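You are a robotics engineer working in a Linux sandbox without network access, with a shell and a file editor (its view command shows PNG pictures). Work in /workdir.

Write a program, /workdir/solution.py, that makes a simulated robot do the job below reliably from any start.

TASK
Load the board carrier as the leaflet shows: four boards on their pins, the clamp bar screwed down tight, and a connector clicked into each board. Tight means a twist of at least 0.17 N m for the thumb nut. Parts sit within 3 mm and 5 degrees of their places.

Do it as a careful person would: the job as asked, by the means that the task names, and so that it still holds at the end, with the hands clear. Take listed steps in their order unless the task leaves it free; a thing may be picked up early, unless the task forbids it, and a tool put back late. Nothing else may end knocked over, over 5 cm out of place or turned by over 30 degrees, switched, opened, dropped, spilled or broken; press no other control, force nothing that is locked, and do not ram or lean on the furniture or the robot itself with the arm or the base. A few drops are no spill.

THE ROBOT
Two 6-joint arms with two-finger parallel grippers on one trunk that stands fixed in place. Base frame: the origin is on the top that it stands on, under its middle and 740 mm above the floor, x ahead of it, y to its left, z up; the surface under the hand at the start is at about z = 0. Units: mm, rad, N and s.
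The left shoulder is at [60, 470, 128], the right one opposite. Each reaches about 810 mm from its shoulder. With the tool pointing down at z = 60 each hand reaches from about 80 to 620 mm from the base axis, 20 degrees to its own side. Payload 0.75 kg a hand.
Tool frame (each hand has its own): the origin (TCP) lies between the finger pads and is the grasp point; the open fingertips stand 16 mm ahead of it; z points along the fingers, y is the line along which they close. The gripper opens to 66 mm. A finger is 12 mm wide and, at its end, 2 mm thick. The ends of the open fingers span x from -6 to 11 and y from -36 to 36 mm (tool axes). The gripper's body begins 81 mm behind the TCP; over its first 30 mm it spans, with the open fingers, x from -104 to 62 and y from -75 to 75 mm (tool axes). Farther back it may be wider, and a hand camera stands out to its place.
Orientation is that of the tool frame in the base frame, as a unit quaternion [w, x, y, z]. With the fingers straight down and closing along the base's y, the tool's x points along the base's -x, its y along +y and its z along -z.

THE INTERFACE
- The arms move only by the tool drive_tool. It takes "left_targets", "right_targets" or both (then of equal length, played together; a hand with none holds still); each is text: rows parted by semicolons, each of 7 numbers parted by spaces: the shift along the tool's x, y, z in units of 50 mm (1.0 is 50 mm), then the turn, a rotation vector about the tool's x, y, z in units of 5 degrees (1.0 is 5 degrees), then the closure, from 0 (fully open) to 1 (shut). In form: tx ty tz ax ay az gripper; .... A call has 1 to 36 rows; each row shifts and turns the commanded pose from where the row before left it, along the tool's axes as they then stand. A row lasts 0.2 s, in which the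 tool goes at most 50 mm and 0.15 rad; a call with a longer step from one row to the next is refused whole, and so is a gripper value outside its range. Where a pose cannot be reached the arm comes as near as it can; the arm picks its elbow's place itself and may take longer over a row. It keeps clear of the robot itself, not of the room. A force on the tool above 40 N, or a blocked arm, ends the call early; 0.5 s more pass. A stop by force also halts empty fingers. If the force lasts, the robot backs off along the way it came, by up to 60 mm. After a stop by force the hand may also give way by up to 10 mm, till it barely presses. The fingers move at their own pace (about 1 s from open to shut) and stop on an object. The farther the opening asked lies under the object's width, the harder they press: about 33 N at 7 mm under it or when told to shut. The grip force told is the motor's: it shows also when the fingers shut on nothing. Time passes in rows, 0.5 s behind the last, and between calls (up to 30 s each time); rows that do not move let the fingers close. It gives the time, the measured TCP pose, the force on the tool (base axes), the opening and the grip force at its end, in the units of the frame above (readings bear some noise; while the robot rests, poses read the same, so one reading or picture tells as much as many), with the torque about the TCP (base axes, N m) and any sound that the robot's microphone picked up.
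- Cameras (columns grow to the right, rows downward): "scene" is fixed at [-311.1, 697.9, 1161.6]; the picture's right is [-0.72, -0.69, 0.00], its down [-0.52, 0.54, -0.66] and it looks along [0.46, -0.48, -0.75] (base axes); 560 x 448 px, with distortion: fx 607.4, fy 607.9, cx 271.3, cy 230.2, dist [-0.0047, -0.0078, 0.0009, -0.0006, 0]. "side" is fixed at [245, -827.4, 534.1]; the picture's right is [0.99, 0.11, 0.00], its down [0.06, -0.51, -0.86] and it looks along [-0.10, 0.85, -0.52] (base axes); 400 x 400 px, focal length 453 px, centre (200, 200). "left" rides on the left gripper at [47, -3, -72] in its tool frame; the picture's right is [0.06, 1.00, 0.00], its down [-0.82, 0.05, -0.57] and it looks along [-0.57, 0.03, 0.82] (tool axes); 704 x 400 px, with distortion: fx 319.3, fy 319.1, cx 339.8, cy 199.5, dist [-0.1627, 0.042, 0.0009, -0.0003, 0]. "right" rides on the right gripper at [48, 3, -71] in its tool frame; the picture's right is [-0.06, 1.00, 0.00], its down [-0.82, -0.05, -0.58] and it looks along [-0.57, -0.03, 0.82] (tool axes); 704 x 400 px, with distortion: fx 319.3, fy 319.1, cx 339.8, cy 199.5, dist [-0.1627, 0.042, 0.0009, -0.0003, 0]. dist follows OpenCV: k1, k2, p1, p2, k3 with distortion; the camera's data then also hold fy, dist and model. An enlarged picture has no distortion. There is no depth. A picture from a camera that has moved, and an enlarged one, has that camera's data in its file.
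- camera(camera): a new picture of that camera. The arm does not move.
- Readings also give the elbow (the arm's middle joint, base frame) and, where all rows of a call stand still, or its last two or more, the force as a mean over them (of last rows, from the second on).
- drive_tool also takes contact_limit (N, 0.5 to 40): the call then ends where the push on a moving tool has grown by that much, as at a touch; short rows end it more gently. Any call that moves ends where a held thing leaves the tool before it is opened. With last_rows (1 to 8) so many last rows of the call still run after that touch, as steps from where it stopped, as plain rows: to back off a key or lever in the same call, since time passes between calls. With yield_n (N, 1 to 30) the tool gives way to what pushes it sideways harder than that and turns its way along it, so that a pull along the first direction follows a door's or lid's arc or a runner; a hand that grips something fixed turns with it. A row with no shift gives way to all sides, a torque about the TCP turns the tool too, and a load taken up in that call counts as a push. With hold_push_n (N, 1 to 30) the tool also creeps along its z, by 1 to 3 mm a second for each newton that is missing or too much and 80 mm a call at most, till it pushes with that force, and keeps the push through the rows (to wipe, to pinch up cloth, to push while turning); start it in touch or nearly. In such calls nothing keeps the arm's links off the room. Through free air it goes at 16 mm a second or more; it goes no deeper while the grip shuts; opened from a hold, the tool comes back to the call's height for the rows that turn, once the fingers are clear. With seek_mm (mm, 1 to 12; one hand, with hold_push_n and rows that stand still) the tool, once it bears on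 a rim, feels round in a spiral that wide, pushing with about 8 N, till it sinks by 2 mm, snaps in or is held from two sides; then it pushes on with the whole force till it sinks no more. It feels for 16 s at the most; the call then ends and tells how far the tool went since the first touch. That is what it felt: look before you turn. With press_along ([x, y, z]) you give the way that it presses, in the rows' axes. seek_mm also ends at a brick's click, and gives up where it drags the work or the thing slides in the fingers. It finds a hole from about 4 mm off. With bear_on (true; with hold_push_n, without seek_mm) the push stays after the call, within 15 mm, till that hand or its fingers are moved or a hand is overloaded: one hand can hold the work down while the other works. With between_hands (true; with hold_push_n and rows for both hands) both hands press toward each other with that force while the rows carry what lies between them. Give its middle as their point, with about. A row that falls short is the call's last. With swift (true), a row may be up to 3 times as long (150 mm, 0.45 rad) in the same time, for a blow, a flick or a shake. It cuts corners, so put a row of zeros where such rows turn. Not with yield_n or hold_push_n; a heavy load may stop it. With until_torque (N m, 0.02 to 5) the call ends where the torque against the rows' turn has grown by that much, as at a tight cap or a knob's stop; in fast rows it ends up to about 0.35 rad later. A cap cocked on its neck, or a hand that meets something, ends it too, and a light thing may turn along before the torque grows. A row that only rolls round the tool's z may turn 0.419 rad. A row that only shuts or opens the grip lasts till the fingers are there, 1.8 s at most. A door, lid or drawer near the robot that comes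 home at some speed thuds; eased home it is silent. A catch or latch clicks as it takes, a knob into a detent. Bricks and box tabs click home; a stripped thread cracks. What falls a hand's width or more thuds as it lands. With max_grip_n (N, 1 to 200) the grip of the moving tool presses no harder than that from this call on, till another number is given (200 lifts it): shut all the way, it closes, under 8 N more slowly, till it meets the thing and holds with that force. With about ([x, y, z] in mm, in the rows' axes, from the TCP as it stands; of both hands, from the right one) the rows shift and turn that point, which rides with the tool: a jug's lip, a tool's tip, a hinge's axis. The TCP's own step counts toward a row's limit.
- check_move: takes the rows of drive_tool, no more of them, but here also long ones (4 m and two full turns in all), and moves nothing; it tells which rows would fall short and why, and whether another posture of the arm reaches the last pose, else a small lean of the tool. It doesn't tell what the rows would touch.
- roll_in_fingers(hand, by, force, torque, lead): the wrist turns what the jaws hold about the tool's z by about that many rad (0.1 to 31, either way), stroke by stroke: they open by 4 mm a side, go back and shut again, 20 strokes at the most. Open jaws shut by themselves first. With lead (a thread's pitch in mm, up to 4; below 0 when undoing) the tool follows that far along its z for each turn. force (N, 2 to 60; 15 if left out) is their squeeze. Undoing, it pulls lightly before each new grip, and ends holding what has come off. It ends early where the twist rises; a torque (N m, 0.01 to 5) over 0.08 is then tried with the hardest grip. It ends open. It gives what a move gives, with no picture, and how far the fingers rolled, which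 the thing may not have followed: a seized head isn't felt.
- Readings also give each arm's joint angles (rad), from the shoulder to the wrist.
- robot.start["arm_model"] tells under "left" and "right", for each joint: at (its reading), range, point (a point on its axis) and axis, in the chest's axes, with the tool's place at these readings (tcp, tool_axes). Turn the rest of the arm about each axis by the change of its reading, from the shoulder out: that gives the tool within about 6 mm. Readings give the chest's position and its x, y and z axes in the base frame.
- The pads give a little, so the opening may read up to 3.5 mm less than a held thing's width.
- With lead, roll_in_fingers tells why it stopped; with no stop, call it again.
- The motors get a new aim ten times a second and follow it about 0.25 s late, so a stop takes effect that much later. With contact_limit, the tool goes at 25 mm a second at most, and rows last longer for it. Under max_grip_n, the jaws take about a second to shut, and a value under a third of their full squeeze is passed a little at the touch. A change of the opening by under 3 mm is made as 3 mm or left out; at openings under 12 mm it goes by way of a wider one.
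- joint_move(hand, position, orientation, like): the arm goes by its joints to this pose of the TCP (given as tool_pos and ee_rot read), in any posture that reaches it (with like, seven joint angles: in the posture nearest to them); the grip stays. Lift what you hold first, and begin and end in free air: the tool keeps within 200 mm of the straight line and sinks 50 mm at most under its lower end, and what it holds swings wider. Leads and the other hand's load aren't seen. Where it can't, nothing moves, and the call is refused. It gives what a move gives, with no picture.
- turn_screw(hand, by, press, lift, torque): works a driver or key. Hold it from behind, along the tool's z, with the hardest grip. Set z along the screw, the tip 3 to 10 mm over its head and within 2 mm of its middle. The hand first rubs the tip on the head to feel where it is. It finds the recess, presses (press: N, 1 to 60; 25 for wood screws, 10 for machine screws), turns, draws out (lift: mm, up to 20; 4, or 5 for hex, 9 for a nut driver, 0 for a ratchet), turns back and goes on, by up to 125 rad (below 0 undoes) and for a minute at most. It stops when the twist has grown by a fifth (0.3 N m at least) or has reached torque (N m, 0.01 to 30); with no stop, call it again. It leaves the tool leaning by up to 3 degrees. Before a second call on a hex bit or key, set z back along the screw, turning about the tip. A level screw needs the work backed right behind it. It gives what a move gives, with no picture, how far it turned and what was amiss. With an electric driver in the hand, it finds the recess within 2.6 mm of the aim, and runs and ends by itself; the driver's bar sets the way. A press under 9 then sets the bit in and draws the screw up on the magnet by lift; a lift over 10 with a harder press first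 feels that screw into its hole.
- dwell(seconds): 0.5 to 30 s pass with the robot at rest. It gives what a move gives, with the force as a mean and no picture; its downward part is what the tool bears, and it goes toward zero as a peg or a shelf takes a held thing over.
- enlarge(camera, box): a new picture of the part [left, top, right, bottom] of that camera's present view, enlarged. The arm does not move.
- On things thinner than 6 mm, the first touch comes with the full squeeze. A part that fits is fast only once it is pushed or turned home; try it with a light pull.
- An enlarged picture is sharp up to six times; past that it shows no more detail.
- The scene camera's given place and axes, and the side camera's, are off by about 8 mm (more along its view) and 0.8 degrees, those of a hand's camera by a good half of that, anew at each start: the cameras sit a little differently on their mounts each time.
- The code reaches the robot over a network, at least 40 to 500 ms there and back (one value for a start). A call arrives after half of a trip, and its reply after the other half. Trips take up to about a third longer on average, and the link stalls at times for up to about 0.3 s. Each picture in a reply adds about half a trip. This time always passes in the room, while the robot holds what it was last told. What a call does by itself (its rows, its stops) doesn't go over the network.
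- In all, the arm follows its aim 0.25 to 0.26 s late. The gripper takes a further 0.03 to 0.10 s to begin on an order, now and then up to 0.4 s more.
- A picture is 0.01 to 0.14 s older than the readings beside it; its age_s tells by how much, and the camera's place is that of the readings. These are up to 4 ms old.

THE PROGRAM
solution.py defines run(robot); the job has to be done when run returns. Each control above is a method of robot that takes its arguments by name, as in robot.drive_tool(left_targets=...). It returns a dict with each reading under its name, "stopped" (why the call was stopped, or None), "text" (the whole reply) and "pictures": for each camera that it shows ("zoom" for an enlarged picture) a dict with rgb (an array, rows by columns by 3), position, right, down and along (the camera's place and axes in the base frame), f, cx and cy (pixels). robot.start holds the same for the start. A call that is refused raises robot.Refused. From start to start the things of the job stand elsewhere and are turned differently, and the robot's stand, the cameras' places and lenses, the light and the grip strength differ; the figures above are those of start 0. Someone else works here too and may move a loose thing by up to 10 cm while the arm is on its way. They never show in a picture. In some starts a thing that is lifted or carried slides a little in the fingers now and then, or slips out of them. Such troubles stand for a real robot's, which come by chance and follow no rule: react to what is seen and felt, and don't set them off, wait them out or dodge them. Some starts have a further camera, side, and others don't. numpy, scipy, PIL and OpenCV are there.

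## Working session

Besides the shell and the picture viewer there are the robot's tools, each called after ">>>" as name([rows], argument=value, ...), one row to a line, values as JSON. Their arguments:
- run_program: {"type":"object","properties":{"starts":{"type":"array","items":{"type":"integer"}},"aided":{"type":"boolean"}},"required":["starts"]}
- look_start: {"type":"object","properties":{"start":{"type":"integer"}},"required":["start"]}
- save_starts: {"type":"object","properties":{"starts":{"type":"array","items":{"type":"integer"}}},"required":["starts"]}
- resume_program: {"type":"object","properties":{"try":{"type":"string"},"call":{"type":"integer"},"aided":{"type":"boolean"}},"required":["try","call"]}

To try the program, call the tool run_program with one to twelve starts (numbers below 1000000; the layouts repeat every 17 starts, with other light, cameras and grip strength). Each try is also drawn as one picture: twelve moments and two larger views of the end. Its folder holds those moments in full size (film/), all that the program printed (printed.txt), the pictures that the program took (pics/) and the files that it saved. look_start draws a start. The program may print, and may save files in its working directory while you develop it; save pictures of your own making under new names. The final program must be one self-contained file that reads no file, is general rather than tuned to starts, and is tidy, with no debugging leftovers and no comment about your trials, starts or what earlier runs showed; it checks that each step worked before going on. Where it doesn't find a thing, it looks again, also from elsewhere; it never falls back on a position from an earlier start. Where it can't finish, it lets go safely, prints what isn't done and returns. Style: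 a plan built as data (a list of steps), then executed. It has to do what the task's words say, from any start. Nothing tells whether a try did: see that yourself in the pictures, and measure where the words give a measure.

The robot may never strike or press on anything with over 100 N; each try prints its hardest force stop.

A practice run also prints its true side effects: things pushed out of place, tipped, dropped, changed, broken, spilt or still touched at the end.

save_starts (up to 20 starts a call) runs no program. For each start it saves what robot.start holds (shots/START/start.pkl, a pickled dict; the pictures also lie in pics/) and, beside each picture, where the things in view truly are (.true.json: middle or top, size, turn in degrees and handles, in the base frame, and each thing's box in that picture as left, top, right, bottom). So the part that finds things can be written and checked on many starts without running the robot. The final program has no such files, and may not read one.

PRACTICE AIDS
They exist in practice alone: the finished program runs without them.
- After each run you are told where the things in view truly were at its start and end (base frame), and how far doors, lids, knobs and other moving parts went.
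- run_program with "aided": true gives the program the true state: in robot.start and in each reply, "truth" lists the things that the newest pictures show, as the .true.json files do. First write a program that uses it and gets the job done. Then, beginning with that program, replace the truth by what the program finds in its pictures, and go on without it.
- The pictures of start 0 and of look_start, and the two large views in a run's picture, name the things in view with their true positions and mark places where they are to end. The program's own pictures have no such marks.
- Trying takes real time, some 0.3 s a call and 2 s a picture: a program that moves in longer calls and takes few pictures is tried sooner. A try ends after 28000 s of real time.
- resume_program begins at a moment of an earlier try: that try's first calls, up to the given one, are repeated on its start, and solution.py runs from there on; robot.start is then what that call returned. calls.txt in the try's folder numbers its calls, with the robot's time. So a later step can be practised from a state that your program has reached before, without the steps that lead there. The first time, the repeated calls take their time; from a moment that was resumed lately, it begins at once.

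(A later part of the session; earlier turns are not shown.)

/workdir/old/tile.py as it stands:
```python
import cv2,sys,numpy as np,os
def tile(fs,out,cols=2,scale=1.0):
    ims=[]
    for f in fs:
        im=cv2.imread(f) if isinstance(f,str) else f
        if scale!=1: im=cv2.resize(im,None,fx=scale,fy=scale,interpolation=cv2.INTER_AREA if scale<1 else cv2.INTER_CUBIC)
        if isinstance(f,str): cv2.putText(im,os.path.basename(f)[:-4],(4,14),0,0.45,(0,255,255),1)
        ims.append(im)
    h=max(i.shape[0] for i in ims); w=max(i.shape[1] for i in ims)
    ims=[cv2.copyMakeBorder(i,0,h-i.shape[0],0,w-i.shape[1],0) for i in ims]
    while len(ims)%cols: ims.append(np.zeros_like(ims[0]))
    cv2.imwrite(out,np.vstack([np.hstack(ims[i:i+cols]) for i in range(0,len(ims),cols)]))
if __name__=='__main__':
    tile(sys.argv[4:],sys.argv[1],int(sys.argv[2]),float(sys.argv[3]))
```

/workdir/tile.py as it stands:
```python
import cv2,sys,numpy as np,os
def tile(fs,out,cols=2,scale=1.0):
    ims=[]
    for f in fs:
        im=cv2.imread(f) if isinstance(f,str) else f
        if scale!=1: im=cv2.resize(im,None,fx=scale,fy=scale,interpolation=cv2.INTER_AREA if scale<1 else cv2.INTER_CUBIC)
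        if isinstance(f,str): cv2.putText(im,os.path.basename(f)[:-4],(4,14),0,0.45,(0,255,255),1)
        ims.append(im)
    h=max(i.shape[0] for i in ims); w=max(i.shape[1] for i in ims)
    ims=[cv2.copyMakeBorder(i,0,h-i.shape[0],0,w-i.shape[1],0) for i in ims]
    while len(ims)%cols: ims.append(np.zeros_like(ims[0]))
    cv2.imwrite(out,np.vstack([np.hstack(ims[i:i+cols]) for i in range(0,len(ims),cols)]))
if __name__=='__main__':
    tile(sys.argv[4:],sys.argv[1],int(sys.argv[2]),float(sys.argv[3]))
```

>>> run_program(starts=[45,46,47,48,49,50], aided=true)

```text
start 45: the program ran to its end; ended at 1175 s after 704 calls; force stops 0; side effects: none; picture: runs/037_start45/film.png
truly, at the start (base frame, mm): board carrier middle [296.0, -1.0, 31.0], turned -93.0 degrees; sensor board middle [306.0, 289.0, 17.0], turned -95.0 degrees; sensor board middle [297.0, 215.0, 17.0], turned -100.0 degrees; sensor board middle [389.0, 279.0, 17.0], turned -98.0 degrees; sensor board middle [380.0, 205.0, 17.0], turned -94.0 degrees; clamp bar middle [394.0, -36.0, 17.0], turned -91.0 degrees; sensor connector middle [356.0, -213.0, 19.0], turned -103.0 degrees; sensor connector middle [478.0, -240.0, 19.0], turned -15.0 degrees; sensor connector middle [110.0, -262.0, 19.0], turned -113.0 degrees; sensor connector middle [266.0, -225.0, 19.0], turned 78.0 degrees; thumb nut middle [401.0, -357.0, 7.0], turned 32.0 degrees; thumb nut middle [537.0, -240.0, 7.0], turned -45.0 degrees; bar rest middle [394.0, -36.0, 6.0], turned -91.0 degrees; carrier leaflet middle [568.0, 48.0, 133.0], turned -86.0 degrees; board rest middle [343.0, 247.0, 6.0], turned -97.0 degrees; red scrap tray middle [315.0, 460.0, 15.0], turned -90.0 degrees
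truly, at the end (base frame, mm): board carrier middle [293.0, -1.0, 31.0], turned -93.0 degrees; sensor board middle [295.0, 30.0, 37.0], turned -92.0 degrees; sensor board middle [290.0, -90.0, 37.0], turned -93.0 degrees; sensor board middle [298.0, 90.0, 37.0], turned -93.0 degrees; sensor board middle [292.0, -30.0, 37.0], turned -93.0 degrees; clamp bar middle [306.0, -2.0, 47.0], turned -93.0 degrees; sensor connector middle [277.0, -30.0, 53.0], turned -93.0 degrees; sensor connector middle [283.0, 90.0, 53.0], turned -92.0 degrees; sensor connector middle [280.0, 30.0, 53.0], turned -92.0 degrees; sensor connector middle [274.0, -90.0, 53.0], turned -93.0 degrees; thumb nut middle [299.0, -133.0, 59.0], turned -166.0 degrees; thumb nut middle [311.0, 131.0, 59.0], turned -58.0 degrees; red scrap tray middle [315.0, 460.0, 15.0], turned -90.0 degrees; board rest middle [343.0, 247.0, 6.0], turned -97.0 degrees; scorched sensor plug middle [414.0, 630.0, 19.0], turned -84.0 degrees; sensor unit leaflet middle [603.0, 660.0, 133.0], turned -90.0 degrees

start 46: the program ran to its end; ended at 1164 s after 715 calls; force stops 0; side effects: none; picture: runs/037_start46/film.png
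truly, at the start (base frame, mm): board carrier middle [243.0, -18.0, 31.0], turned -89.0 degrees; sensor board middle [207.0, 311.0, 17.0], turned -104.0 degrees; sensor board middle [187.0, 240.0, 17.0], turned -109.0 degrees; sensor board middle [288.0, 288.0, 17.0], turned -107.0 degrees; sensor board middle [267.0, 216.0, 17.0], turned -103.0 degrees; clamp bar middle [395.0, 5.0, 17.0], turned -93.0 degrees; sensor connector middle [92.0, 9.0, 19.0], turned -93.0 degrees; sensor connector middle [330.0, -220.0, 19.0], turned -100.0 degrees; sensor connector middle [141.0, 59.0, 19.0], turned -11.0 degrees; sensor connector middle [361.0, -286.0, 19.0], turned 52.0 degrees; thumb nut middle [432.0, -340.0, 7.0], turned -39.0 degrees; thumb nut middle [181.0, -271.0, 7.0], turned 147.0 degrees; bar rest middle [395.0, 5.0, 6.0], turned -93.0 degrees; carrier leaflet middle [544.0, -56.0, 133.0], turned -91.0 degrees; board rest middle [237.0, 264.0, 6.0], turned -106.0 degrees; red scrap tray middle [265.0, 460.0, 15.0], turned -90.0 degrees
truly, at the end (base frame, mm): board carrier middle [241.0, -19.0, 31.0], turned -89.0 degrees; sensor board middle [240.0, 72.0, 37.0], turned -90.0 degrees; sensor board middle [241.0, -48.0, 37.0], turned -90.0 degrees; sensor board middle [241.0, 12.0, 37.0], turned -89.0 degrees; sensor board middle [242.0, -109.0, 37.0], turned -90.0 degrees; clamp bar middle [253.0, -19.0, 47.0], turned -89.0 degrees; sensor connector middle [224.0, 71.0, 53.0], turned -90.0 degrees; sensor connector middle [227.0, -109.0, 53.0], turned -90.0 degrees; sensor connector middle [226.0, -49.0, 53.0], turned -90.0 degrees; sensor connector middle [225.0, 11.0, 53.0], turned -89.0 degrees; thumb nut middle [255.0, -151.0, 59.0], turned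 -97.0 degrees; thumb nut middle [251.0, 113.0, 59.0], turned 70.0 degrees; red scrap tray middle [265.0, 460.0, 15.0], turned -90.0 degrees; board rest middle [237.0, 264.0, 6.0], turned -106.0 degrees; sensor unit leaflet middle [553.0, 660.0, 133.0], turned -90.0 degrees

start 47: the program ran to its end; ended at 501 s after 229 calls; force stops 0; side effects: none; picture: runs/037_start47/film.png
truly, at the start (base frame, mm): board carrier middle [290.0, -24.0, 31.0], turned 77.0 degrees; sensor board middle [222.0, 326.0, 17.0], turned -89.0 degrees; sensor board middle [221.0, 252.0, 17.0], turned -94.0 degrees; sensor board middle [306.0, 324.0, 17.0], turned -92.0 degrees; sensor board middle [305.0, 250.0, 17.0], turned -88.0 degrees; clamp bar middle [438.0, 27.0, 17.0], turned -93.0 degrees; sensor connector middle [141.0, -338.0, 19.0], turned -165.0 degrees; sensor connector middle [459.0, -228.0, 19.0], turned -61.0 degrees; sensor connector middle [372.0, -240.0, 19.0], turned 178.0 degrees; sensor connector middle [244.0, -255.0, 19.0], turned 115.0 degrees; thumb nut middle [441.0, -274.0, 7.0], turned -171.0 degrees; thumb nut middle [408.0, -365.0, 7.0], turned 94.0 degrees; bar rest middle [438.0, 27.0, 6.0], turned -93.0 degrees; carrier leaflet middle [582.0, 72.0, 133.0], turned -88.0 degrees; board rest middle [264.0, 288.0, 6.0], turned -91.0 degrees
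truly, at the end (base frame, mm): board carrier middle [290.0, -24.0, 31.0], turned 77.0 degrees; sensor board middle [220.0, 327.0, 17.0], turned -89.0 degrees; sensor board middle [269.0, -111.0, 37.0], turned 77.0 degrees; sensor board middle [311.0, 325.0, 17.0], turned -93.0 degrees; sensor board middle [283.0, -52.0, 37.0], turned 77.0 degrees; clamp bar middle [438.0, 27.0, 17.0], turned -93.0 degrees; sensor connector middle [141.0, -338.0, 19.0], turned -165.0 degrees; sensor connector middle [459.0, -228.0, 19.0], turned -61.0 degrees; sensor connector middle [372.0, -240.0, 19.0], turned 178.0 degrees; sensor connector middle [244.0, -255.0, 19.0], turned 115.0 degrees; thumb nut middle [441.0, -274.0, 7.0], turned -171.0 degrees; thumb nut middle [408.0, -365.0, 7.0], turned 94.0 degrees; red scrap tray middle [315.0, 460.0, 15.0], turned -90.0 degrees; board rest middle [261.0, 289.0, 6.0], turned -91.0 degrees; scorched sensor plug middle [414.0, 630.0, 19.0], turned -84.0 degrees; sensor unit leaflet middle [604.0, 660.0, 133.0], turned -90.0 degrees

start 48: the program ran to its end; ended at 1097 s after 674 calls; force stops 0; side effects: none; picture: runs/037_start48/film.png
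truly, at the start (base frame, mm): board carrier middle [256.0, -47.0, 31.0], turned -90.0 degrees; sensor board middle [157.0, 259.0, 17.0], turned -75.0 degrees; sensor board middle [174.0, 186.0, 17.0], turned -80.0 degrees; sensor board middle [238.0, 278.0, 17.0], turned -78.0 degrees; sensor board middle [255.0, 206.0, 17.0], turned -74.0 degrees; clamp bar middle [350.0, 7.0, 17.0], turned -88.0 degrees; sensor connector middle [218.0, -230.0, 19.0], turned 29.0 degrees; sensor connector middle [479.0, -267.0, 19.0], turned -175.0 degrees; sensor connector middle [177.0, -43.0, 19.0], turned -93.0 degrees; sensor connector middle [372.0, -218.0, 19.0], turned -179.0 degrees; thumb nut middle [88.0, -74.0, 7.0], turned 31.0 degrees; thumb nut middle [318.0, -360.0, 7.0], turned 22.0 degrees; bar rest middle [350.0, 7.0, 6.0], turned -88.0 degrees; carrier leaflet middle [530.0, -18.0, 133.0], turned -90.0 degrees; board rest middle [206.0, 232.0, 6.0], turned -77.0 degrees
truly, at the end (base frame, mm): board carrier middle [256.0, -47.0, 31.0], turned -90.0 degrees; sensor board middle [256.0, -17.0, 37.0], turned -90.0 degrees; sensor board middle [256.0, -137.0, 37.0], turned -90.0 degrees; sensor board middle [256.0, 43.0, 37.0], turned -90.0 degrees; sensor board middle [256.0, -77.0, 37.0], turned -90.0 degrees; clamp bar middle [268.0, -48.0, 47.0], turned -90.0 degrees; sensor connector middle [241.0, -137.0, 53.0], turned -90.0 degrees; sensor connector middle [241.0, 43.0, 53.0], turned -90.0 degrees; sensor connector middle [241.0, -77.0, 53.0], turned -90.0 degrees; sensor connector middle [240.0, -17.0, 53.0], turned -90.0 degrees; thumb nut middle [268.0, 85.0, 59.0], turned 108.0 degrees; thumb nut middle [267.0, -179.0, 59.0], turned -156.0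 degrees; red scrap tray middle [265.0, 460.0, 15.0], turned -90.0 degrees; board rest middle [206.0, 232.0, 6.0], turned -77.0 degrees; scorched sensor plug middle [364.0, 630.0, 19.0], turned -84.0 degrees; sensor unit leaflet middle [553.0, 660.0, 133.0], turned -90.0 degrees

start 49: the program ran to its end; ended at 1236 s after 692 calls; force stops 0; side effects: none; picture: runs/037_start49/film.png
truly, at the start (base frame, mm): board carrier middle [207.0, -26.0, 31.0], turned 135.0 degrees; sensor board middle [190.0, 262.0, 17.0], turned -98.0 degrees; sensor board middle [178.0, 189.0, 17.0], turned -103.0 degrees; sensor board middle [273.0, 248.0, 17.0], turned -101.0 degrees; sensor board middle [260.0, 175.0, 17.0], turned -97.0 degrees; clamp bar middle [405.0, 57.0, 17.0], turned -96.0 degrees; sensor connector middle [340.0, -211.0, 19.0], turned 140.0 degrees; sensor connector middle [189.0, -248.0, 19.0], turned 177.0 degrees; sensor connector middle [398.0, -269.0, 19.0], turned -83.0 degrees; sensor connector middle [446.0, -165.0, 19.0], turned -128.0 degrees; thumb nut middle [213.0, -300.0, 7.0], turned 82.0 degrees; thumb nut middle [309.0, -365.0, 7.0], turned -12.0 degrees; bar rest middle [405.0, 57.0, 6.0], turned -96.0 degrees; board rest middle [225.0, 218.0, 6.0], turned -100.0 degrees; carrier leaflet middle [615.0, 32.0, 133.0], turned -90.0 degrees
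truly, at the end (base frame, mm): board carrier middle [206.0, -26.0, 31.0], turned 134.0 degrees; sensor board middle [186.0, -4.0, 37.0], turned 134.0 degrees; sensor board middle [227.0, -48.0, 37.0], turned 134.0 degrees; sensor board middle [144.0, 39.0, 37.0], turned 134.0 degrees; sensor board middle [269.0, -91.0, 37.0], turned 134.0 degrees; clamp bar middle [197.0, -35.0, 47.0], turned 134.0 degrees; sensor connector middle [280.0, -80.0, 53.0], turned 134.0 degrees; sensor connector middle [238.0, -37.0, 53.0], turned 134.0 degrees; sensor connector middle [155.0, 49.0, 53.0], turned 134.0 degrees; sensor connector middle [197.0, 6.0, 53.0], turned 134.0 degrees; thumb nut middle [289.0, -130.0, 59.0], turned 168.0 degrees; thumb nut middle [107.0, 61.0, 59.0], turned 167.0 degrees; red scrap tray middle [315.0, 460.0, 15.0], turned -90.0 degrees; board rest middle [225.0, 219.0, 6.0], turned -100.0 degrees; sensor unit leaflet middle [603.0, 660.0, 133.0], turned -90.0 degrees; bar rest middle [405.0, 57.0, 6.0], turned -96.0 degrees

start 50: the program ran to its end; ended at 1570 s after 895 calls; force stops 2, the hardest at 44 N; side effects: none; picture: runs/037_start50/film.png
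truly, at the start (base frame, mm): board carrier middle [214.0, -145.0, 31.0], turned -103.0 degrees; sensor board middle [292.0, 216.0, 17.0], turned -96.0 degrees; sensor board middle [282.0, 142.0, 17.0], turned -101.0 degrees; sensor board middle [375.0, 204.0, 17.0], turned -99.0 degrees; sensor board middle [365.0, 131.0, 17.0], turned -95.0 degrees; clamp bar middle [362.0, -136.0, 17.0], turned -83.0 degrees; sensor connector middle [453.0, -198.0, 19.0], turned -103.0 degrees; sensor connector middle [361.0, -429.0, 19.0], turned -90.0 degrees; sensor connector middle [55.0, -309.0, 19.0], turned 165.0 degrees; sensor connector middle [424.0, -95.0, 19.0], turned 54.0 degrees; thumb nut middle [367.0, -480.0, 7.0], turned 172.0 degrees; thumb nut middle [430.0, -372.0, 7.0], turned -147.0 degrees; board rest middle [329.0, 173.0, 6.0], turned -98.0 degrees; bar rest middle [362.0, -136.0, 6.0], turned -83.0 degrees; carrier leaflet middle [604.0, -120.0, 133.0], turned -90.0 degrees; red scrap tray middle [315.0, 360.0, 15.0], turned -90.0 degrees
truly, at the end (base frame, mm): board carrier middle [213.0, -145.0, 31.0], turned -103.0 degrees; sensor board middle [221.0, -116.0, 37.0], turned -103.0 degrees; sensor board middle [193.0, -233.0, 37.0], turned -103.0 degrees; sensor board middle [234.0, -58.0, 37.0], turned -103.0 degrees; sensor board middle [207.0, -174.0, 37.0], turned -103.0 degrees; clamp bar middle [226.0, -149.0, 47.0], turned -103.0 degrees; sensor connector middle [220.0, -54.0, 53.0], turned -103.0 degrees; sensor connector middle [206.0, -113.0, 53.0], turned -103.0 degrees; sensor connector middle [178.0, -229.0, 53.0], turned -103.0 degrees; sensor connector middle [192.0, -171.0, 53.0], turned -103.0 degrees; thumb nut middle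 [195.0, -277.0, 59.0], turned -21.0 degrees; thumb nut middle [255.0, -20.0, 59.0], turned 145.0 degrees; red scrap tray middle [315.0, 360.0, 15.0], turned -90.0 degrees; scorched sensor plug middle [414.0, 530.0, 19.0], turned -84.0 degrees; board rest middle [329.0, 173.0, 6.0], turned -98.0 degrees; bar rest middle [362.0, -136.0, 6.0], turned -83.0 degrees
```

```bash
cd /workdir; for s in 45 46 47 48 49 50; do echo "--- $s"; grep -E "^setback|NOT DONE|WALL|TRACE|^missing|nut at" runs/037_start$s/log.txt | cut -c1-220; done
```

```text
--- 45
missing []
      nut at 51.5 t 631.8 [315.39 134.2  110.23] F [0.0, -0.4, -3.1] M [-0.11, -0.08, 0.01] open 40.3
setback at 'thumb nut 2 on its stud': the right hand was stopped: stopped in row 7 (right hand): the held thing left the tool; the commanded pose is now the measured one
   TRACE play:77 < travel:120 < lodge:193 < carry:273 < install:291 < carry_out:69
      nut at 51.3 t 802.5 [ 304.25 -137.3   107.23] F [0.9, 0.4, -3.7] M [0.15, -0.05, 0.01] open 40.0
      nut at 50.4 twist [0.   0.29] t 843.8 [ 301.04 -138.51  105.16] F [-0.1, 0.7, -2.8] M [0.09, -0.05, -0.02] open 40.0
      nut at 50.2 twist [0.   0.18 0.17 0.26] t 914.4 [315.14 134.49 108.06] F [0.5, -1.5, -3.6] M [-0.17, -0.05, 0.05] open 39.6
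WALL 1495.4063856601715
--- 46
missing []
setback at 'thumb nut 1 on its stud': the left hand was stopped: stopped in row 10 (left hand): the held thing left the tool; the commanded pose is now the measured one
   TRACE play:77 < shift:101 < rise:144 < pick:152 < carry:271 < install:291 < carry_out:69
      nut at 52.5 t 653.6 [244.67 119.91 105.83] F [-0.3, -1.5, -2.5] M [-0.12, -0.05, 0.03] open 40.0
      nut at 52.2 t 785.4 [ 250.17 -147.91  109.7 ] F [0.2, 0.7, -3.2] M [0.1, -0.07, 0.02] open 40.1
      nut at 51.3 twist [0.   0.26] t 841.1 [ 245.9  -152.17  109.2 ] F [1.2, 0.1, -3.1] M [0.05, -0.14, -0.04] open 39.6
      nut at 52.0 twist [0.   0.16 0.25] t 904.2 [246.55 115.74 108.68] F [0.5, -1.8, -3.9] M [-0.14, -0.01, -0.03] open 39.9
WALL 1509.6964752674103
--- 47
missing []
setback at 'board 3 on its pins': the board is not seen where it should be
   TRACE seen:7 < see_held:33 < look_at_seat:88 < lodge:194 < carry:273 < install:291 < carry_out:69
setback at 'board 3 on its pins': the board is not seen where it should be
   TRACE seen:7 < see_held:33 < look_at_seat:88 < lodge:194 < free_hand:41 < recover:55 < carry_out:67
setback at 'board 3 on its pins': the board is not seen where it should be
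   TRACE seen:7 < see_held:33 < look_at_seat:88 < lodge:194 < free_hand:41 < recover:55 < carry_out:67
setback at 'board 3 on its pins': the board is not seen where it should be
   TRACE seen:7 < see_held:33 < look_at_seat:88 < lodge:194 < free_hand:41 < recover:55 < carry_out:67
setback at 'board 3 on its pins': the board is not seen where it should be
   TRACE seen:7 < see_held:33 < look_at_seat:88 < lodge:194 < free_hand:41 < recover:55 < carry_out:67
setback at 'board 3 on its pins': the board is not seen where it should be
   TRACE seen:7 < see_held:33 < look_at_seat:88 < lodge:194 < free_hand:41 < recover:55 < carry_out:67
NOT DONE: board 3 on its pins; board 4 on its pins; clamp bar on the studs; thumb nut 1 on its stud; thumb nut 1 run down; thumb nut 2 on its stud; thumb nut 2 run down; thumb nut 2 tight; thumb nut 1 tight; connector cl
WALL 569.6413531303406
--- 48
missing []
      nut at 51.6 t 598.1 [271.6   86.63 110.33] F [0.2, -0.4, -2.7] M [-0.06, -0.13, 0.04] open 39.6
      nut at 53.1 t 745.5 [ 269.56 -187.02  107.8 ] F [0.6, 1.4, -2.4] M [0.12, -0.06, 0.0] open 39.6
      nut at 53.2 twist [0.   0.26] t 774.5 [ 269.42 -188.15  109.57] F [0.0, 0.6, -2.4] M [0.12, 0.0, -0.02] open 39.6
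      nut at 50.3 twist [0.   0.26] t 825.4 [271.07  87.07 105.88] F [0.7, -0.9, -3.5] M [-0.09, -0.14, 0.02] open 39.6
WALL 1422.4120573997498
--- 49
missing []
setback at 'board 4 on its pins': the board does not sit in its place
   TRACE check_seated:265 < carry:279 < install:291 < carry_out:69
      nut at 50.8 t 696.9 [ 291.18 -130.86  110.6 ] F [-0.6, 0.7, -2.9] M [0.16, -0.07, -0.03] open 39.6
      nut at 51.0 t 840.1 [110.21  63.06 112.15] F [0.3, -0.4, -3.4] M [-0.16, 0.02, 0.02] open 40.3
      nut at 50.9 twist [0.   0.08 0.29] t 926.1 [112.77  67.2  104.72] F [0.0, -0.8, -3.4] M [-0.12, 0.02, 0.0] open 40.0
      nut at 49.6 twist [0.   0.2  0.26] t 995.3 [ 286.71 -135.33  105.39] F [0.7, 0.9, -3.0] M [0.12, -0.08, -0.02] open 40.0
WALL 1581.4736869335175
--- 50
missing []
      nut at 52.9 t 730.2 [257.71 -24.6  107.58] F [0.0, 1.2, -2.8] M [0.06, -0.05, -0.02] open 39.6
      nut at 52.2 t 871.5 [ 192.7  -277.79  109.9 ] F [0.2, 1.4, -3.0] M [0.08, -0.05, 0.03] open 39.6
      nut at 50.4 twist [0.   0.28] t 929.9 [ 188.24 -282.06  106.13] F [-0.1, 0.1, -3.0] M [0.08, -0.03, 0.01] open 39.8
      nut at 52.8 twist [0.   0.   0.25] t 995.5 [254.61 -25.21 106.24] F [0.4, 1.1, -3.7] M [0.1, -0.1, 0.04] open 39.8
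setback at 'connector clicked into board 4': the right hand was stopped: stopped in row 2 (right hand): the force on the tool passed its limit at 40 N (the readings are from after the stop); the commanded pose is now the
   TRACE play:77 < shift:101 < lower:172 < feel_in:180 < lodge:205 < carry:273 < install:291 < plug_in:17 < carry_out:69
missing []
setback at 'connector clicked into board 4': the right hand was stopped: stopped in row 2 (right hand): the force on the tool passed its limit at 44 N (the readings are from after the stop); the commanded pose is now the
   TRACE play:77 < shift:101 < lower:172 < feel_in:180 < lodge:205 < carry:273 < install:291 < plug_in:17 < carry_out:69
missing []
WALL 2039.2070384025574
```

```bash
cd /workdir; cat lg.sh; grep -n "" runs/037_start47/log.txt | sed -n '/board 2 on its pins/,$p' | cut -c1-260 | head -70
```

```text
#!/bin/bash
# short log: lg.sh RUNDIR
grep -vE "^ *[0-9]+ (see_|inspect|sight_|look_)|lower|^CK|until_torque|take \[|stroke |nip " runs/$1/log.txt | sed -E 's/ M \[[^]]*\]//; s/ +/ /g' | cut -c1-${2:-170}
79:CK 129 board 2 on its pins
80:== board left 44 0 1.3 True 129
81: 59 see_resti l board f=0.74 L=812 at [303.9 251.3  12.5] yaw -88.1 tilt 0.0 d [ 0.5  0.   0.5  0.   0.  -0. ] 0.1s
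82: 60 see_resti l board f=0.79 L=804 at [304.  251.8  12.5] yaw -88.0 tilt 0.0 d [0.1 0.5 0.  0.  0.  0.1] 0.1s
83: 61 see_held l board f=0.71 L=736 at [289.6 -47.6  57.8] yaw 78.0 tilt 0.3 d [ 0.1  0.2  0.6 -0.2 -0.4  0.3] 0.1s
84: 62 see_resti l carri f=0.66 L=1460 at [293.8 -23.1   0.7] yaw 77.0 tilt 0.6 d [-0.3 -1.3  0.7 -0.6 -0.1 -0.3] 0.2s
85: 63 see_held l board f=0.72 L=737 at [286.1 -52.1  47.7] yaw 76.9 tilt 0.6 d [-0.  -0.  -0.   0.   0.1 -0. ] 0.1s
86: 64 see_resti l carri f=0.63 L=1193 at [293.4 -22.9   0.6] yaw 77.0 tilt 0.5 d [-0.4  0.2  0.6 -0.3  0.4 -0. ] 0.2s
87:      lined t 364.6 [-0.32  0.53  7.28  0.18  0.07  0.11] F [-1.1, 2.3, -0.7] M [-0.1, -0.09, 0.02] open 42.8
88:      lower 2.5 t 367.4 [ 0.86 -0.1   6.1  -0.25 -0.24 -0.25] F [-0.9, 0.8, 1.3] M [0.01, 0.06, 0.0] open 42.8
89:      lower 2.5 t 369.0 [ 1.05 -0.17  5.09 -0.3  -0.27 -0.24] F [1.3, -3.6, 1.2] M [0.08, 0.13, -0.03] open 42.8
90:      lower 2.5 t 370.4 [ 0.63 -0.06  1.49 -0.28 -0.27 -0.27] F [1.9, -4.1, 1.9] M [0.11, 0.08, -0.01] open 42.8
91:      lower 2.0 t 371.9 [ 0.56 -0.2   0.77 -0.33 -0.28 -0.17] F [2.7, -5.1, 3.7] M [0.21, 0.19, 0.02] open 42.8
92:      lower 2.0 t 373.3 [ 0.66 -0.48  0.68 -0.4  -0.31 -0.17] F [0.2, 0.0, 4.5] M [0.19, 0.21, -0.02] open 42.8
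93:      lower 2.0 t 374.8 [ 0.67 -0.5   0.47 -0.47 -0.35 -0.17] F [1.4, -5.4, 9.8] M [0.31, 0.13, 0.03] open 42.8
94:      stands t 374.8 [ 0.67 -0.5   0.47 -0.47 -0.35 -0.17] F [1.4, -5.4, 9.8] M [0.31, 0.13, 0.03] open 42.8
95: 65 see_held l board f=0.66 L=734 at [287.5 -52.4  33.5] yaw 76.8 tilt 0.8 d [ 0.   0.   0.2  0.3  0.5 -0. ] 0.1s
96: 66 see_resti l carri f=0.65 L=966 at [293.8 -23.3   1.3] yaw 77.0 tilt 0.4 d [ 0.4 -0.5  1.3 -0.3  0.2 -0.1] 0.2s
97:      looked t 374.8 [ 0.47 -0.07 -0.07 -0.12  0.45 -0.11] F [1.4, -5.4, 9.8] M [0.31, 0.13, 0.03] open 42.8
98: 67 see_resti l carri f=0.60 L=2169 at [293.6 -23.3   0.9] yaw 76.9 tilt 0.5 d [-0.2  0.1  0.9 -0.4  0.3 -0. ] 0.3s
99: 68 see_resti l board f=0.68 L=812 at [287.  -52.3  33.7] yaw 77.0 tilt 0.5 d [ 0.  -0.   0.4 -0.1  0.5  0. ] 0.1s
100:      seated t 382.6 [ 0.01 -0.01  0.42  0.32  0.2   0.04] F [-4.6, 9.9, -2.0] M [-0.09, -0.06, -0.01] open 53.8
101:done: board 2 on its pins
102:CK 172 board 3 on its pins
103:== board left 44 0 0.3 True 172
104: 69 see_resti l board f=0.75 L=813 at [304.7 325.2  12.3] yaw -92.0 tilt 0.0 d [-0.   0.6  0.3  0.  -0.   0.1] 0.1s
105: 70 see_resti l board f=0.79 L=805 at [304.7 325.1  12.4] yaw -92.1 tilt 0.1 d [-0.  -0.   0.1  0.1 -0.  -0. ] 0.1s
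106: 71 see_held l board f=0.19 L=705 at [297.8   9.2  64.8] yaw 76.1 tilt 5.6 d [-3.7  0.9  2.1 -1.4 -5.5 -1. ] 0.1s
107:setback at 'board 3 on its pins': the board is not seen where it should be
108:   TRACE seen:7 < see_held:33 < look_at_seat:88 < lodge:194 < carry:273 < install:291 < carry_out:69
109:   TRUTH [('d carrier', [290.0, -24.0, 31.0], 77.0, [0.0, 63.0]), ('sor board', [222.0, 326.0, 17.0], -89.0, [12.0, 23.0]), ('sor board', [269.0, -111.0, 37.0], 77.0, [32.0, 43.0]), ('sor board', [295.0, 7.0, 52.0], 75.0, [32.0, 72.0]), ('sor board', [283.
110: 72 see_held l board f=0.22 L=750 at [306.  327.3  36. ] yaw -94.5 tilt 2.0 d [ 1.7  1.6 -0.9  0.2 -2.2 -2.4] 0.1s
111:setback at 'board 3 on its pins': the board is not seen where it should be
112:   TRACE seen:7 < see_held:33 < look_at_seat:88 < lodge:194 < free_hand:41 < recover:55 < carry_out:67
113:   TRUTH [('d carrier', [290.0, -24.0, 31.0], 77.0, [0.0, 63.0]), ('sor board', [222.0, 326.0, 17.0], -89.0, [12.0, 23.0]), ('sor board', [269.0, -111.0, 37.0], 77.0, [32.0, 43.0]), ('sor board', [310.0, 325.0, 28.0], -94.0, [9.0, 47.0]), ('sor board', [28
114: 73 see_held l board f=0.19 L=752 at [304.  327.4  38.6] yaw -92.6 tilt 4.2 d [ 0.9  1.6  1.1 -0.1 -4.5 -0.5] 0.1s
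115:setback at 'board 3 on its pins': the board is not seen where it should be
116:   TRACE seen:7 < see_held:33 < look_at_seat:88 < lodge:194 < free_hand:41 < recover:55 < carry_out:67
117:   TRUTH [('d carrier', [290.0, -24.0, 31.0], 77.0, [0.0, 63.0]), ('sor board', [221.0, 327.0, 17.0], -89.0, [12.0, 23.0]), ('sor board', [269.0, -111.0, 37.0], 77.0, [32.0, 43.0]), ('sor board', [309.0, 326.0, 29.0], -94.0, [11.0, 48.0]), ('sor board', [2
118: 74 see_held l board f=0.18 L=751 at [306.4 326.9  38.5] yaw -95.3 tilt 0.3 d [ 1.1  1.4 -0.2 -0.4 -0.6 -3.2] 0.1s
119:setback at 'board 3 on its pins': the board is not seen where it should be
120:   TRACE seen:7 < see_held:33 < look_at_seat:88 < lodge:194 < free_hand:41 < recover:55 < carry_out:67
121:   TRUTH [('d carrier', [290.0, -24.0, 31.0], 77.0, [0.0, 63.0]), ('sor board', [220.0, 327.0, 17.0], -89.0, [12.0, 23.0]), ('sor board', [269.0, -111.0, 37.0], 77.0, [32.0, 43.0]), ('sor board', [311.0, 325.0, 30.0], -94.0, [12.0, 48.0]), ('sor board', [2
122: 75 see_held l board f=0.20 L=704 at [301.  329.1  34.2] yaw -93.5 tilt 11.1 d [-3.5  2.4 -3.9  1.2 10.7 -1.5] 0.1s
123:setback at 'board 3 on its pins': the board is not seen where it should be
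124:   TRACE seen:7 < see_held:33 < look_at_seat:88 < lodge:194 < free_hand:41 < recover:55 < carry_out:67
125:   TRUTH [('d carrier', [290.0, -24.0, 31.0], 77.0, [0.0, 63.0]), ('sor board', [220.0, 327.0, 17.0], -89.0, [12.0, 23.0]), ('sor board', [269.0, -111.0, 37.0], 77.0, [32.0, 43.0]), ('sor board', [310.0, 326.0, 30.0], -94.0, [12.0, 48.0]), ('sor board', [2
126: 76 see_held l board f=0.19 L=694 at [300.7 327.3  33.6] yaw -92.7 tilt 11.8 d [-3.5  1.8 -3.9  1.4 11.3 -0.5] 0.1s
127:setback at 'board 3 on its pins': the board is not seen where it should be
128:   TRACE seen:7 < see_held:33 < look_at_seat:88 < lodge:194 < free_hand:41 < recover:55 < carry_out:67
129:   TRUTH [('d carrier', [290.0, -24.0, 31.0], 77.0, [0.0, 63.0]), ('sor board', [220.0, 327.0, 17.0], -89.0, [12.0, 23.0]), ('sor board', [269.0, -111.0, 37.0], 77.0, [32.0, 43.0]), ('sor board', [310.0, 325.0, 30.0], -94.0, [11.0, 48.0]), ('sor board', [2
130: 77 see_held l board f=0.21 L=751 at [306.  326.8  38.7] yaw -95.0 tilt 1.0 d [ 1.4  1.5 -0.3 -0.3 -1.2 -2.9] 0.1s
131:   [223] drive_tool {'contact_limit': 6} stopped=stopped in row 11 (left hand): the force on the tool changed by as much as was asked; the commanded pose now lies on the row's line, as far along as the tool got {'t': 487.0, 'stopped in row 11 (left hand)':
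132:NOT DONE: board 3 on its pins; board 4 on its pins; clamp bar on the studs; thumb nut 1 on its stud; thumb nut 1 run down; thumb nut 2 on its stud; thumb nut 2 run down; thumb nut 2 tight; thumb nut 1 tight; connector clicked into board 1; connector clicke
133:WALL 569.6413531303406
```

```bash
cd /workdir; ls runs/037_start47/o/*.jpg | tail -12; python3 tile.py v/a.png 2 1 runs/037_start47/o/070.jpg runs/037_start47/o/071.jpg runs/037_start47/o/072.jpg runs/037_start47/o/077.jpg; sed -n 1,400p runs/037_start47/calls.txt | sed -n '172,196p' | cut -c1-200
```

```text
runs/037_start47/o/063.jpg
runs/037_start47/o/065.jpg
runs/037_start47/o/067.jpg
runs/037_start47/o/069.jpg
runs/037_start47/o/070.jpg
runs/037_start47/o/071.jpg
runs/037_start47/o/072.jpg
runs/037_start47/o/073.jpg
runs/037_start47/o/074.jpg
runs/037_start47/o/075.jpg
runs/037_start47/o/076.jpg
runs/037_start47/o/077.jpg
172 383.1 s enlarge
173 385.6 s drive_tool
174 393.9 s drive_tool
175 395.4 s drive_tool
176 395.9 s enlarge
177 397.6 s drive_tool
178 399.5 s drive_tool
179 400.9 s drive_tool
180 401.4 s enlarge
181 403.7 s drive_tool
182 404.9 s drive_tool
183 406.1 s drive_tool
184 408.3 s drive_tool
185 411.4 s drive_tool
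186 412.9 s drive_tool
187 421.2 s drive_tool
188 423.4 s drive_tool
189 424.0 s enlarge
190 424.9 s camera
191 426.4 s drive_tool
192 429.5 s drive_tool
193 431.1 s drive_tool
194 439.4 s drive_tool
195 441.0 s drive_tool
196 441.5 s enlarge
```

View /workdir/v/a.png

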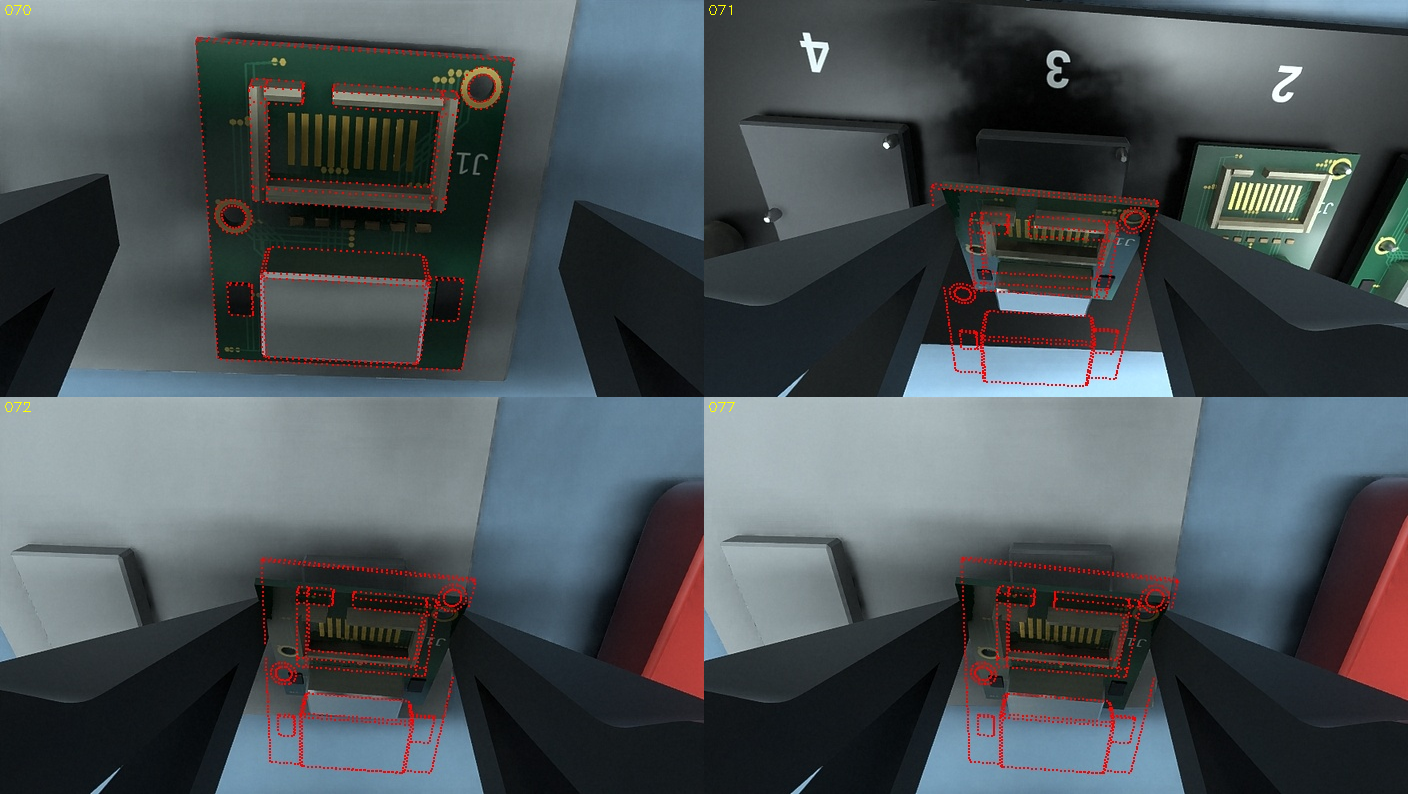

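```bash
cd /workdir; grep -n "" runs/037_start50/log.txt | sed -n '/CK .* connector clicked into board 4/,$p' | grep -vE "inspect|confirm|sight_car" | cut -c1-230 | head -75
```

```text
335:CK 559 connector clicked into board 4
336:== connector right 24 12 1.1 True 559
337:150 see_resti r conne f=0.67 L=209 at [  53.2 -310.    -0.6] yaw 164.3 tilt 0.3 d [-0.3 -0.4 -0.6  0.3 -0.2 -0.2] 0.1s
338:151 see_resti r conne f=0.68 L=215 at [  53.5 -310.2    0. ] yaw 164.0 tilt 0.4 d [ 0.3 -0.2  0.6  0.3 -0.3 -0.3] 0.1s
339:152 see_held r conne f=0.69 L=189 at [ 177.8 -238.2   61.7] yaw -103.8 tilt 2.5 d [ 0.1 -0.7 -0.1  0.   0.2 -0.1] 0.1s
340:153 see_resti r carri f=0.52 L=1069 at [ 210.4 -148.1   -1.2] yaw -103.1 tilt 0.5 d [-2.2  0.  -1.2 -0.   0.5  0.5] 0.3s
341:154 see_seat r board f=0.82 L=303 at [ 190.5 -235.5   31.3] yaw -103.4 tilt 0.5 d [ 0.1  0.3  0.1  0.   0.  -0.3] 0.1s
342:155 see_held r conne f=0.68 L=189 at [ 176.8 -233.3   47.3] yaw -103.7 tilt 0.8 d [-0.  -0.   0.1 -0.   0.1  0. ] 0.1s
343:156 see_resti r carri f=0.66 L=863 at [ 210.5 -148.6   -0.8] yaw -103.3 tilt 0.5 d [ 0.1 -0.5 -0.8 -0.2  0.4 -0.2] 0.3s
344:157 see_seat r board f=0.77 L=238 at [ 190.3 -235.8   31.8] yaw -103.6 tilt 0.5 d [ 0.   0.1  0.  -0.  -0.   0. ] 0.0s
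345:      lined t 1027.9 [-0.36 -0.36  7.06  0.15  0.22 -0.08] F [-0.4, 0.3, 2.8] M [-0.11, 0.05, -0.05] open 22.9
346:      lower 2.5 t 1030.0 [-0.01  0.11  2.54 -0.22 -0.28 -0.21] F [0.3, 0.4, 2.5] M [-0.11, 0.03, -0.08] open 22.9
347:      lower 2.5 t 1031.2 [ 0.49  0.73  1.13 -0.21 -0.5  -0.15] F [-1.2, -2.3, 11.9] M [-0.15, 0.09, -0.05] open 22.9
348:      lower 2.0 t 1032.4 [ 0.64  0.67  0.94 -0.19 -0.58 -0.1 ] F [-2.8, -2.3, 17.6] M [-0.23, 0.07, -0.09] open 22.9
349:      lower 2.0 t 1033.5 [ 0.33  0.49  0.06 -0.13 -0.59 -0.21] F [-4.7, -5.6, 22.9] M [-0.26, 0.09, -0.09] open 22.9
350:      lower 2.0 t 1034.7 [ 0.52  0.57 -0.37 -0.01 -0.77 -0.2 ] F [-5.8, -8.2, 25.3] M [-0.34, 0.03, -0.07] open 22.9
351:      lower 2.0 t 1035.8 [ 0.62  0.69 -1.4   0.16 -0.87 -0.21] F [-6.7, -10.5, 29.5] M [-0.41, 0.02, -0.12] open 22.9
352:      lower 2.0 t 1037.0 [ 0.69  0.3  -2.5   0.23 -1.    0.01] F [-6.3, -10.3, 31.8] M [-0.39, 0.02, -0.05] open 22.9
353:   [588] drive_tool {} stopped=stopped in row 2 (right hand): the force on the tool passed its limit at 40 N (the readings are from after the stop); the commanded pose is now the measured one {'t': 1038.7, 'stops so far': '1, 
354:setback at 'connector clicked into board 4': the right hand was stopped: stopped in row 2 (right hand): the force on the tool passed its limit at 40 N (the readings are from after the stop); the commanded pose is now the measu
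355:   TRACE play:77 < shift:101 < lower:172 < feel_in:180 < lodge:205 < carry:273 < install:291 < plug_in:17 < carry_out:69
356:   TRUTH [('d carrier', [213.0, -146.0, 31.0], -103.0, [0.0, 63.0]), ('sor board', [220.0, -117.0, 37.0], -103.0, [32.0, 43.0]), ('sor board', [193.0, -233.0, 37.0], -103.0, [32.0, 43.0]), ('sor board', [234.0, -58.0, 37.0], -
357:158 see_held r conne f=0.52 L=203 at [  53.6 -310.2   24.9] yaw 164.1 tilt 0.2 d [ 0.8  1.  -0.5 -0.1  0.2 -0.1] 0.1s
358:159 see_held r conne f=0.51 L=199 at [  53.6 -309.7   10.2] yaw 163.9 tilt 0.7 d [ 0.   0.1 -0.3  0.2 -0.1 -0.1] 0.1s
359:      lined t 1054.9 [-0.2  -0.41  2.18 -0.19  0.01  0.27] F [-0.3, 0.9, 1.0] M [-0.14, -0.04, 0.03] open 22.9
360:      lower 2.0 t 1057.0 [ 0.24  0.4  -2.15  0.05 -0.02  0.06] F [-0.3, 0.4, 3.0] M [-0.11, -0.03, 0.03] open 22.9
361:      lower 2.0 t 1058.2 [-0.01 -0.03 -3.58 -0.03  0.04 -0.04] F [0.2, -2.2, 10.2] M [-0.17, -0.03, 0.06] open 22.9
362:      lower 2.0 t 1059.4 [-0.08  0.04 -3.72 -0.09  0.05 -0.04] F [0.3, -2.6, 18.1] M [-0.28, -0.03, 0.07] open 22.9
363:      lower 2.0 t 1060.5 [-0.07  0.29 -3.85 -0.    0.04 -0.04] F [0.5, -5.2, 29.4] M [-0.34, 0.03, 0.06] open 22.9
381:missing []
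382:CK 654 connector clicked into board 4
383:== connector right 24 0 1.2 True 654
384:177 see_resti r conne f=0.68 L=252 at [  53.  -311.3   -0.7] yaw 164.0 tilt 0.4 d [ 0.1 -0.6 -0.7  0.2 -0.3 -0.2] 0.1s
385:178 see_resti r conne f=0.66 L=259 at [  53.1 -311.6   -0.7] yaw 164.1 tilt 0.4 d [ 0.  -0.4 -0.   0.2 -0.3  0.1] 0.1s
386:179 see_held r conne f=0.65 L=223 at [ 179.  -233.1   61.5] yaw -103.9 tilt 0.5 d [ 0.3  0.2  0.1  0.1 -0.2 -0.1] 0.1s
387:180 see_resti r carri f=0.57 L=1333 at [ 210.8 -148.4   -1.2] yaw -103.3 tilt 0.3 d [-4.4 -1.4 -1.2 -0.3  0.1  0.3] 0.3s
388:181 see_seat r board f=0.67 L=377 at [ 190.4 -235.4   31.6] yaw -103.6 tilt 0.3 d [ 0.1  0.  -0.   0.   0.   0. ] 0.1s
389:182 see_held r conne f=0.63 L=223 at [ 176.9 -232.4   46.1] yaw -103.5 tilt 0.6 d [ 0.   0.   0.3  0.1  0.4 -0.1] 0.0s
390:183 see_resti r carri f=0.61 L=1030 at [ 210.7 -148.3   -0.7] yaw -103.3 tilt 0.3 d [-0.1  0.1 -0.7  0.1  0.3 -0. ] 0.3s
391:184 see_seat r board f=0.64 L=339 at [ 190.4 -235.5   31.5] yaw -103.6 tilt 0.3 d [ 0.  0.  0. -0.  0.  0.] 0.0s
392:      lined t 1197.7 [ 0.73  0.31  6.72  0.07 -0.17  0.  ] F [-0.4, -0.2, 1.1] M [-0.09, 0.01, 0.0] open 22.9
393:      lower 2.5 t 1199.8 [-0.45 -0.49  4.17  0.19  0.16  0.02] F [-0.5, -0.9, 10.4] M [-0.24, 0.14, 0.01] open 22.9
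394:      lower 2.5 t 1201.0 [0.12 0.36 1.37 0.32 0.08 0.01] F [-1.3, -1.8, 10.4] M [-0.19, 0.04, 0.01] open 22.9
395:      lower 2.0 t 1202.1 [0.21 0.37 1.22 0.4  0.03 0.  ] F [-2.9, -4.5, 17.5] M [-0.26, 0.05, 0.01] open 22.9
396:      lower 2.0 t 1203.3 [ 0.11  0.08  0.13  0.37  0.05 -0.12] F [-4.4, -7.9, 21.0] M [-0.34, 0.04, 0.02] open 22.9
397:      lower 2.0 t 1204.5 [ 0.15  0.2  -0.69  0.45  0.01 -0.12] F [-4.0, -9.0, 23.8] M [-0.36, 0.12, -0.05] open 22.9
398:      lower 2.0 t 1205.6 [ 0.34  0.29 -1.54  0.55 -0.05 -0.13] F [-4.6, -10.9, 25.7] M [-0.36, 0.11, -0.01] open 22.9
399:      lower 2.0 t 1206.8 [ 0.5   0.09 -2.64  0.58 -0.04 -0.21] F [-5.6, -11.4, 32.1] M [-0.49, 0.13, -0.02] open 22.9
400:   [683] drive_tool {} stopped=stopped in row 2 (right hand): the force on the tool passed its limit at 44 N (the readings are from after the stop); the commanded pose is now the measured one {'t': 1208.1, 'stops so far': '2, 
401:setback at 'connector clicked into board 4': the right hand was stopped: stopped in row 2 (right hand): the force on the tool passed its limit at 44 N (the readings are from after the stop); the commanded pose is now the measu
402:   TRACE play:77 < shift:101 < lower:172 < feel_in:180 < lodge:205 < carry:273 < install:291 < plug_in:17 < carry_out:69
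403:   TRUTH [('d carrier', [213.0, -146.0, 31.0], -103.0, [0.0, 63.0]), ('sor board', [220.0, -117.0, 37.0], -103.0, [32.0, 43.0]), ('sor board', [193.0, -233.0, 37.0], -103.0, [32.0, 43.0]), ('sor board', [234.0, -58.0, 37.0], -
404:185 see_held r conne f=0.64 L=230 at [  53.9 -311.6   26.8] yaw 164.2 tilt 0.3 d [ 0.   0.4  2.7 -0.1  0.6  0.2] 0.1s
405:186 see_held r conne f=0.63 L=231 at [  52.6 -310.4    9. ] yaw 164.0 tilt 0.7 d [-0.  -0.   0.   0.1  0.  -0. ] 0.1s
406:      lined t 1223.8 [ 0.01 -0.39  2.39 -0.28 -0.05  0.07] F [-0.3, 0.2, 1.8] M [-0.12, 0.04, -0.07] open 22.9
407:      lower 2.0 t 1225.9 [ 0.49  1.39  0.03 -0.01  0.11  0.19] F [-0.2, -2.1, 17.7] M [-0.19, 0.01, 0.0] open 22.9
408:      lower 2.0 t 1227.1 [ 0.49  1.6  -0.15  0.15  0.12  0.19] F [-0.1, -4.5, 23.9] M [-0.24, 0.02, 0.01] open 22.9
409:      lower 2.0 t 1228.2 [ 0.55  2.22 -1.53  0.46  0.08  0.01] F [1.8, -7.5, 25.9] M [-0.3, 0.0, -0.04] open 22.9
410:      lower 2.0 t 1229.6 [ 0.55  2.63 -1.66  0.63  0.09  0.01] F [1.2, -6.7, 27.8] M [-0.27, 0.01, 0.04] open 22.9
411:      lower 2.0 t 1230.8 [ 0.33  2.82 -1.66  0.71  0.09  0.12] F [0.6, -5.5, 26.3] M [-0.24, -0.01, -0.01] open 22.9
429:missing []
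430:CK 749 connector clicked into board 4
431:== connector right 24 12 1.4 True 749
432:204 see_resti r conne f=0.67 L=208 at [  53.2 -309.9   -0.1] yaw 163.7 tilt 0.5 d [-0.1 -0.6 -0.1  0.4 -0.2 -0.4] 0.1s
433:205 see_resti r conne f=0.68 L=215 at [  53.1 -310.4   -0.3] yaw 163.9 tilt 0.4 d [-0.  -0.4 -0.2  0.3 -0.3  0.2] 0.1s
434:206 see_held r conne f=0.68 L=189 at [ 178.4 -231.3   64.4] yaw -104.3 tilt 0.6 d [-0.3 -0.5  0.3  0.5  0.3 -0.2] 0.1s
435:207 see_resti r carri f=0.60 L=1069 at [ 210.9 -148.    -0.6] yaw -103.2 tilt 0.3 d [-4.4 -1.1 -0.6  0.1  0.3  0.5] 0.2s
436:208 see_seat r board f=0.75 L=273 at [ 190.8 -235.3   31.6] yaw -103.5 tilt 0.4 d [ 0.  0.  0. -0. -0.  0.] 0.1s
437:209 see_held r conne f=0.65 L=188 at [ 176.3 -231.5   46.1] yaw -103.2 tilt 0.7 d [-0.   0.   0.1  0.1  0.2  0.1] 0.0s
438:210 see_resti r carri f=0.69 L=862 at [ 210.7 -148.2   -0.6] yaw -103.2 tilt 0.2 d [-0.2 -0.2 -0.6  0.   0.2 -0. ] 0.2s
439:211 see_seat r board f=0.80 L=236 at [ 190.5 -235.4   31.8] yaw -103.5 tilt 0.3 d [ 0.  0.  0. -0.  0.  0.] 0.0s
440:      lined t 1371.3 [-0.67 -0.33  5.68 -0.06 -0.09 -0.01] F [1.3, 4.0, -1.4] M [0.1, -0.03, 0.05] open 22.9
441:      lower 2.5 t 1373.6 [ 0.13  0.65  2.48  0.08  0.24 -0.14] F [-2.3, -1.6, 9.9] M [-0.11, 0.0, -0.06] open 22.9
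442:      lower 2.5 t 1374.7 [ 0.24  0.51  1.96  0.18  0.19 -0.24] F [-2.9, -6.2, 16.6] M [-0.14, 0.05, -0.09] open 22.9
443:      stands t 1374.7 [ 0.24  0.51  1.96  0.18  0.19 -0.24] F [-2.9, -6.2, 16.6] M [-0.14, 0.05, -0.09] open 22.9
```

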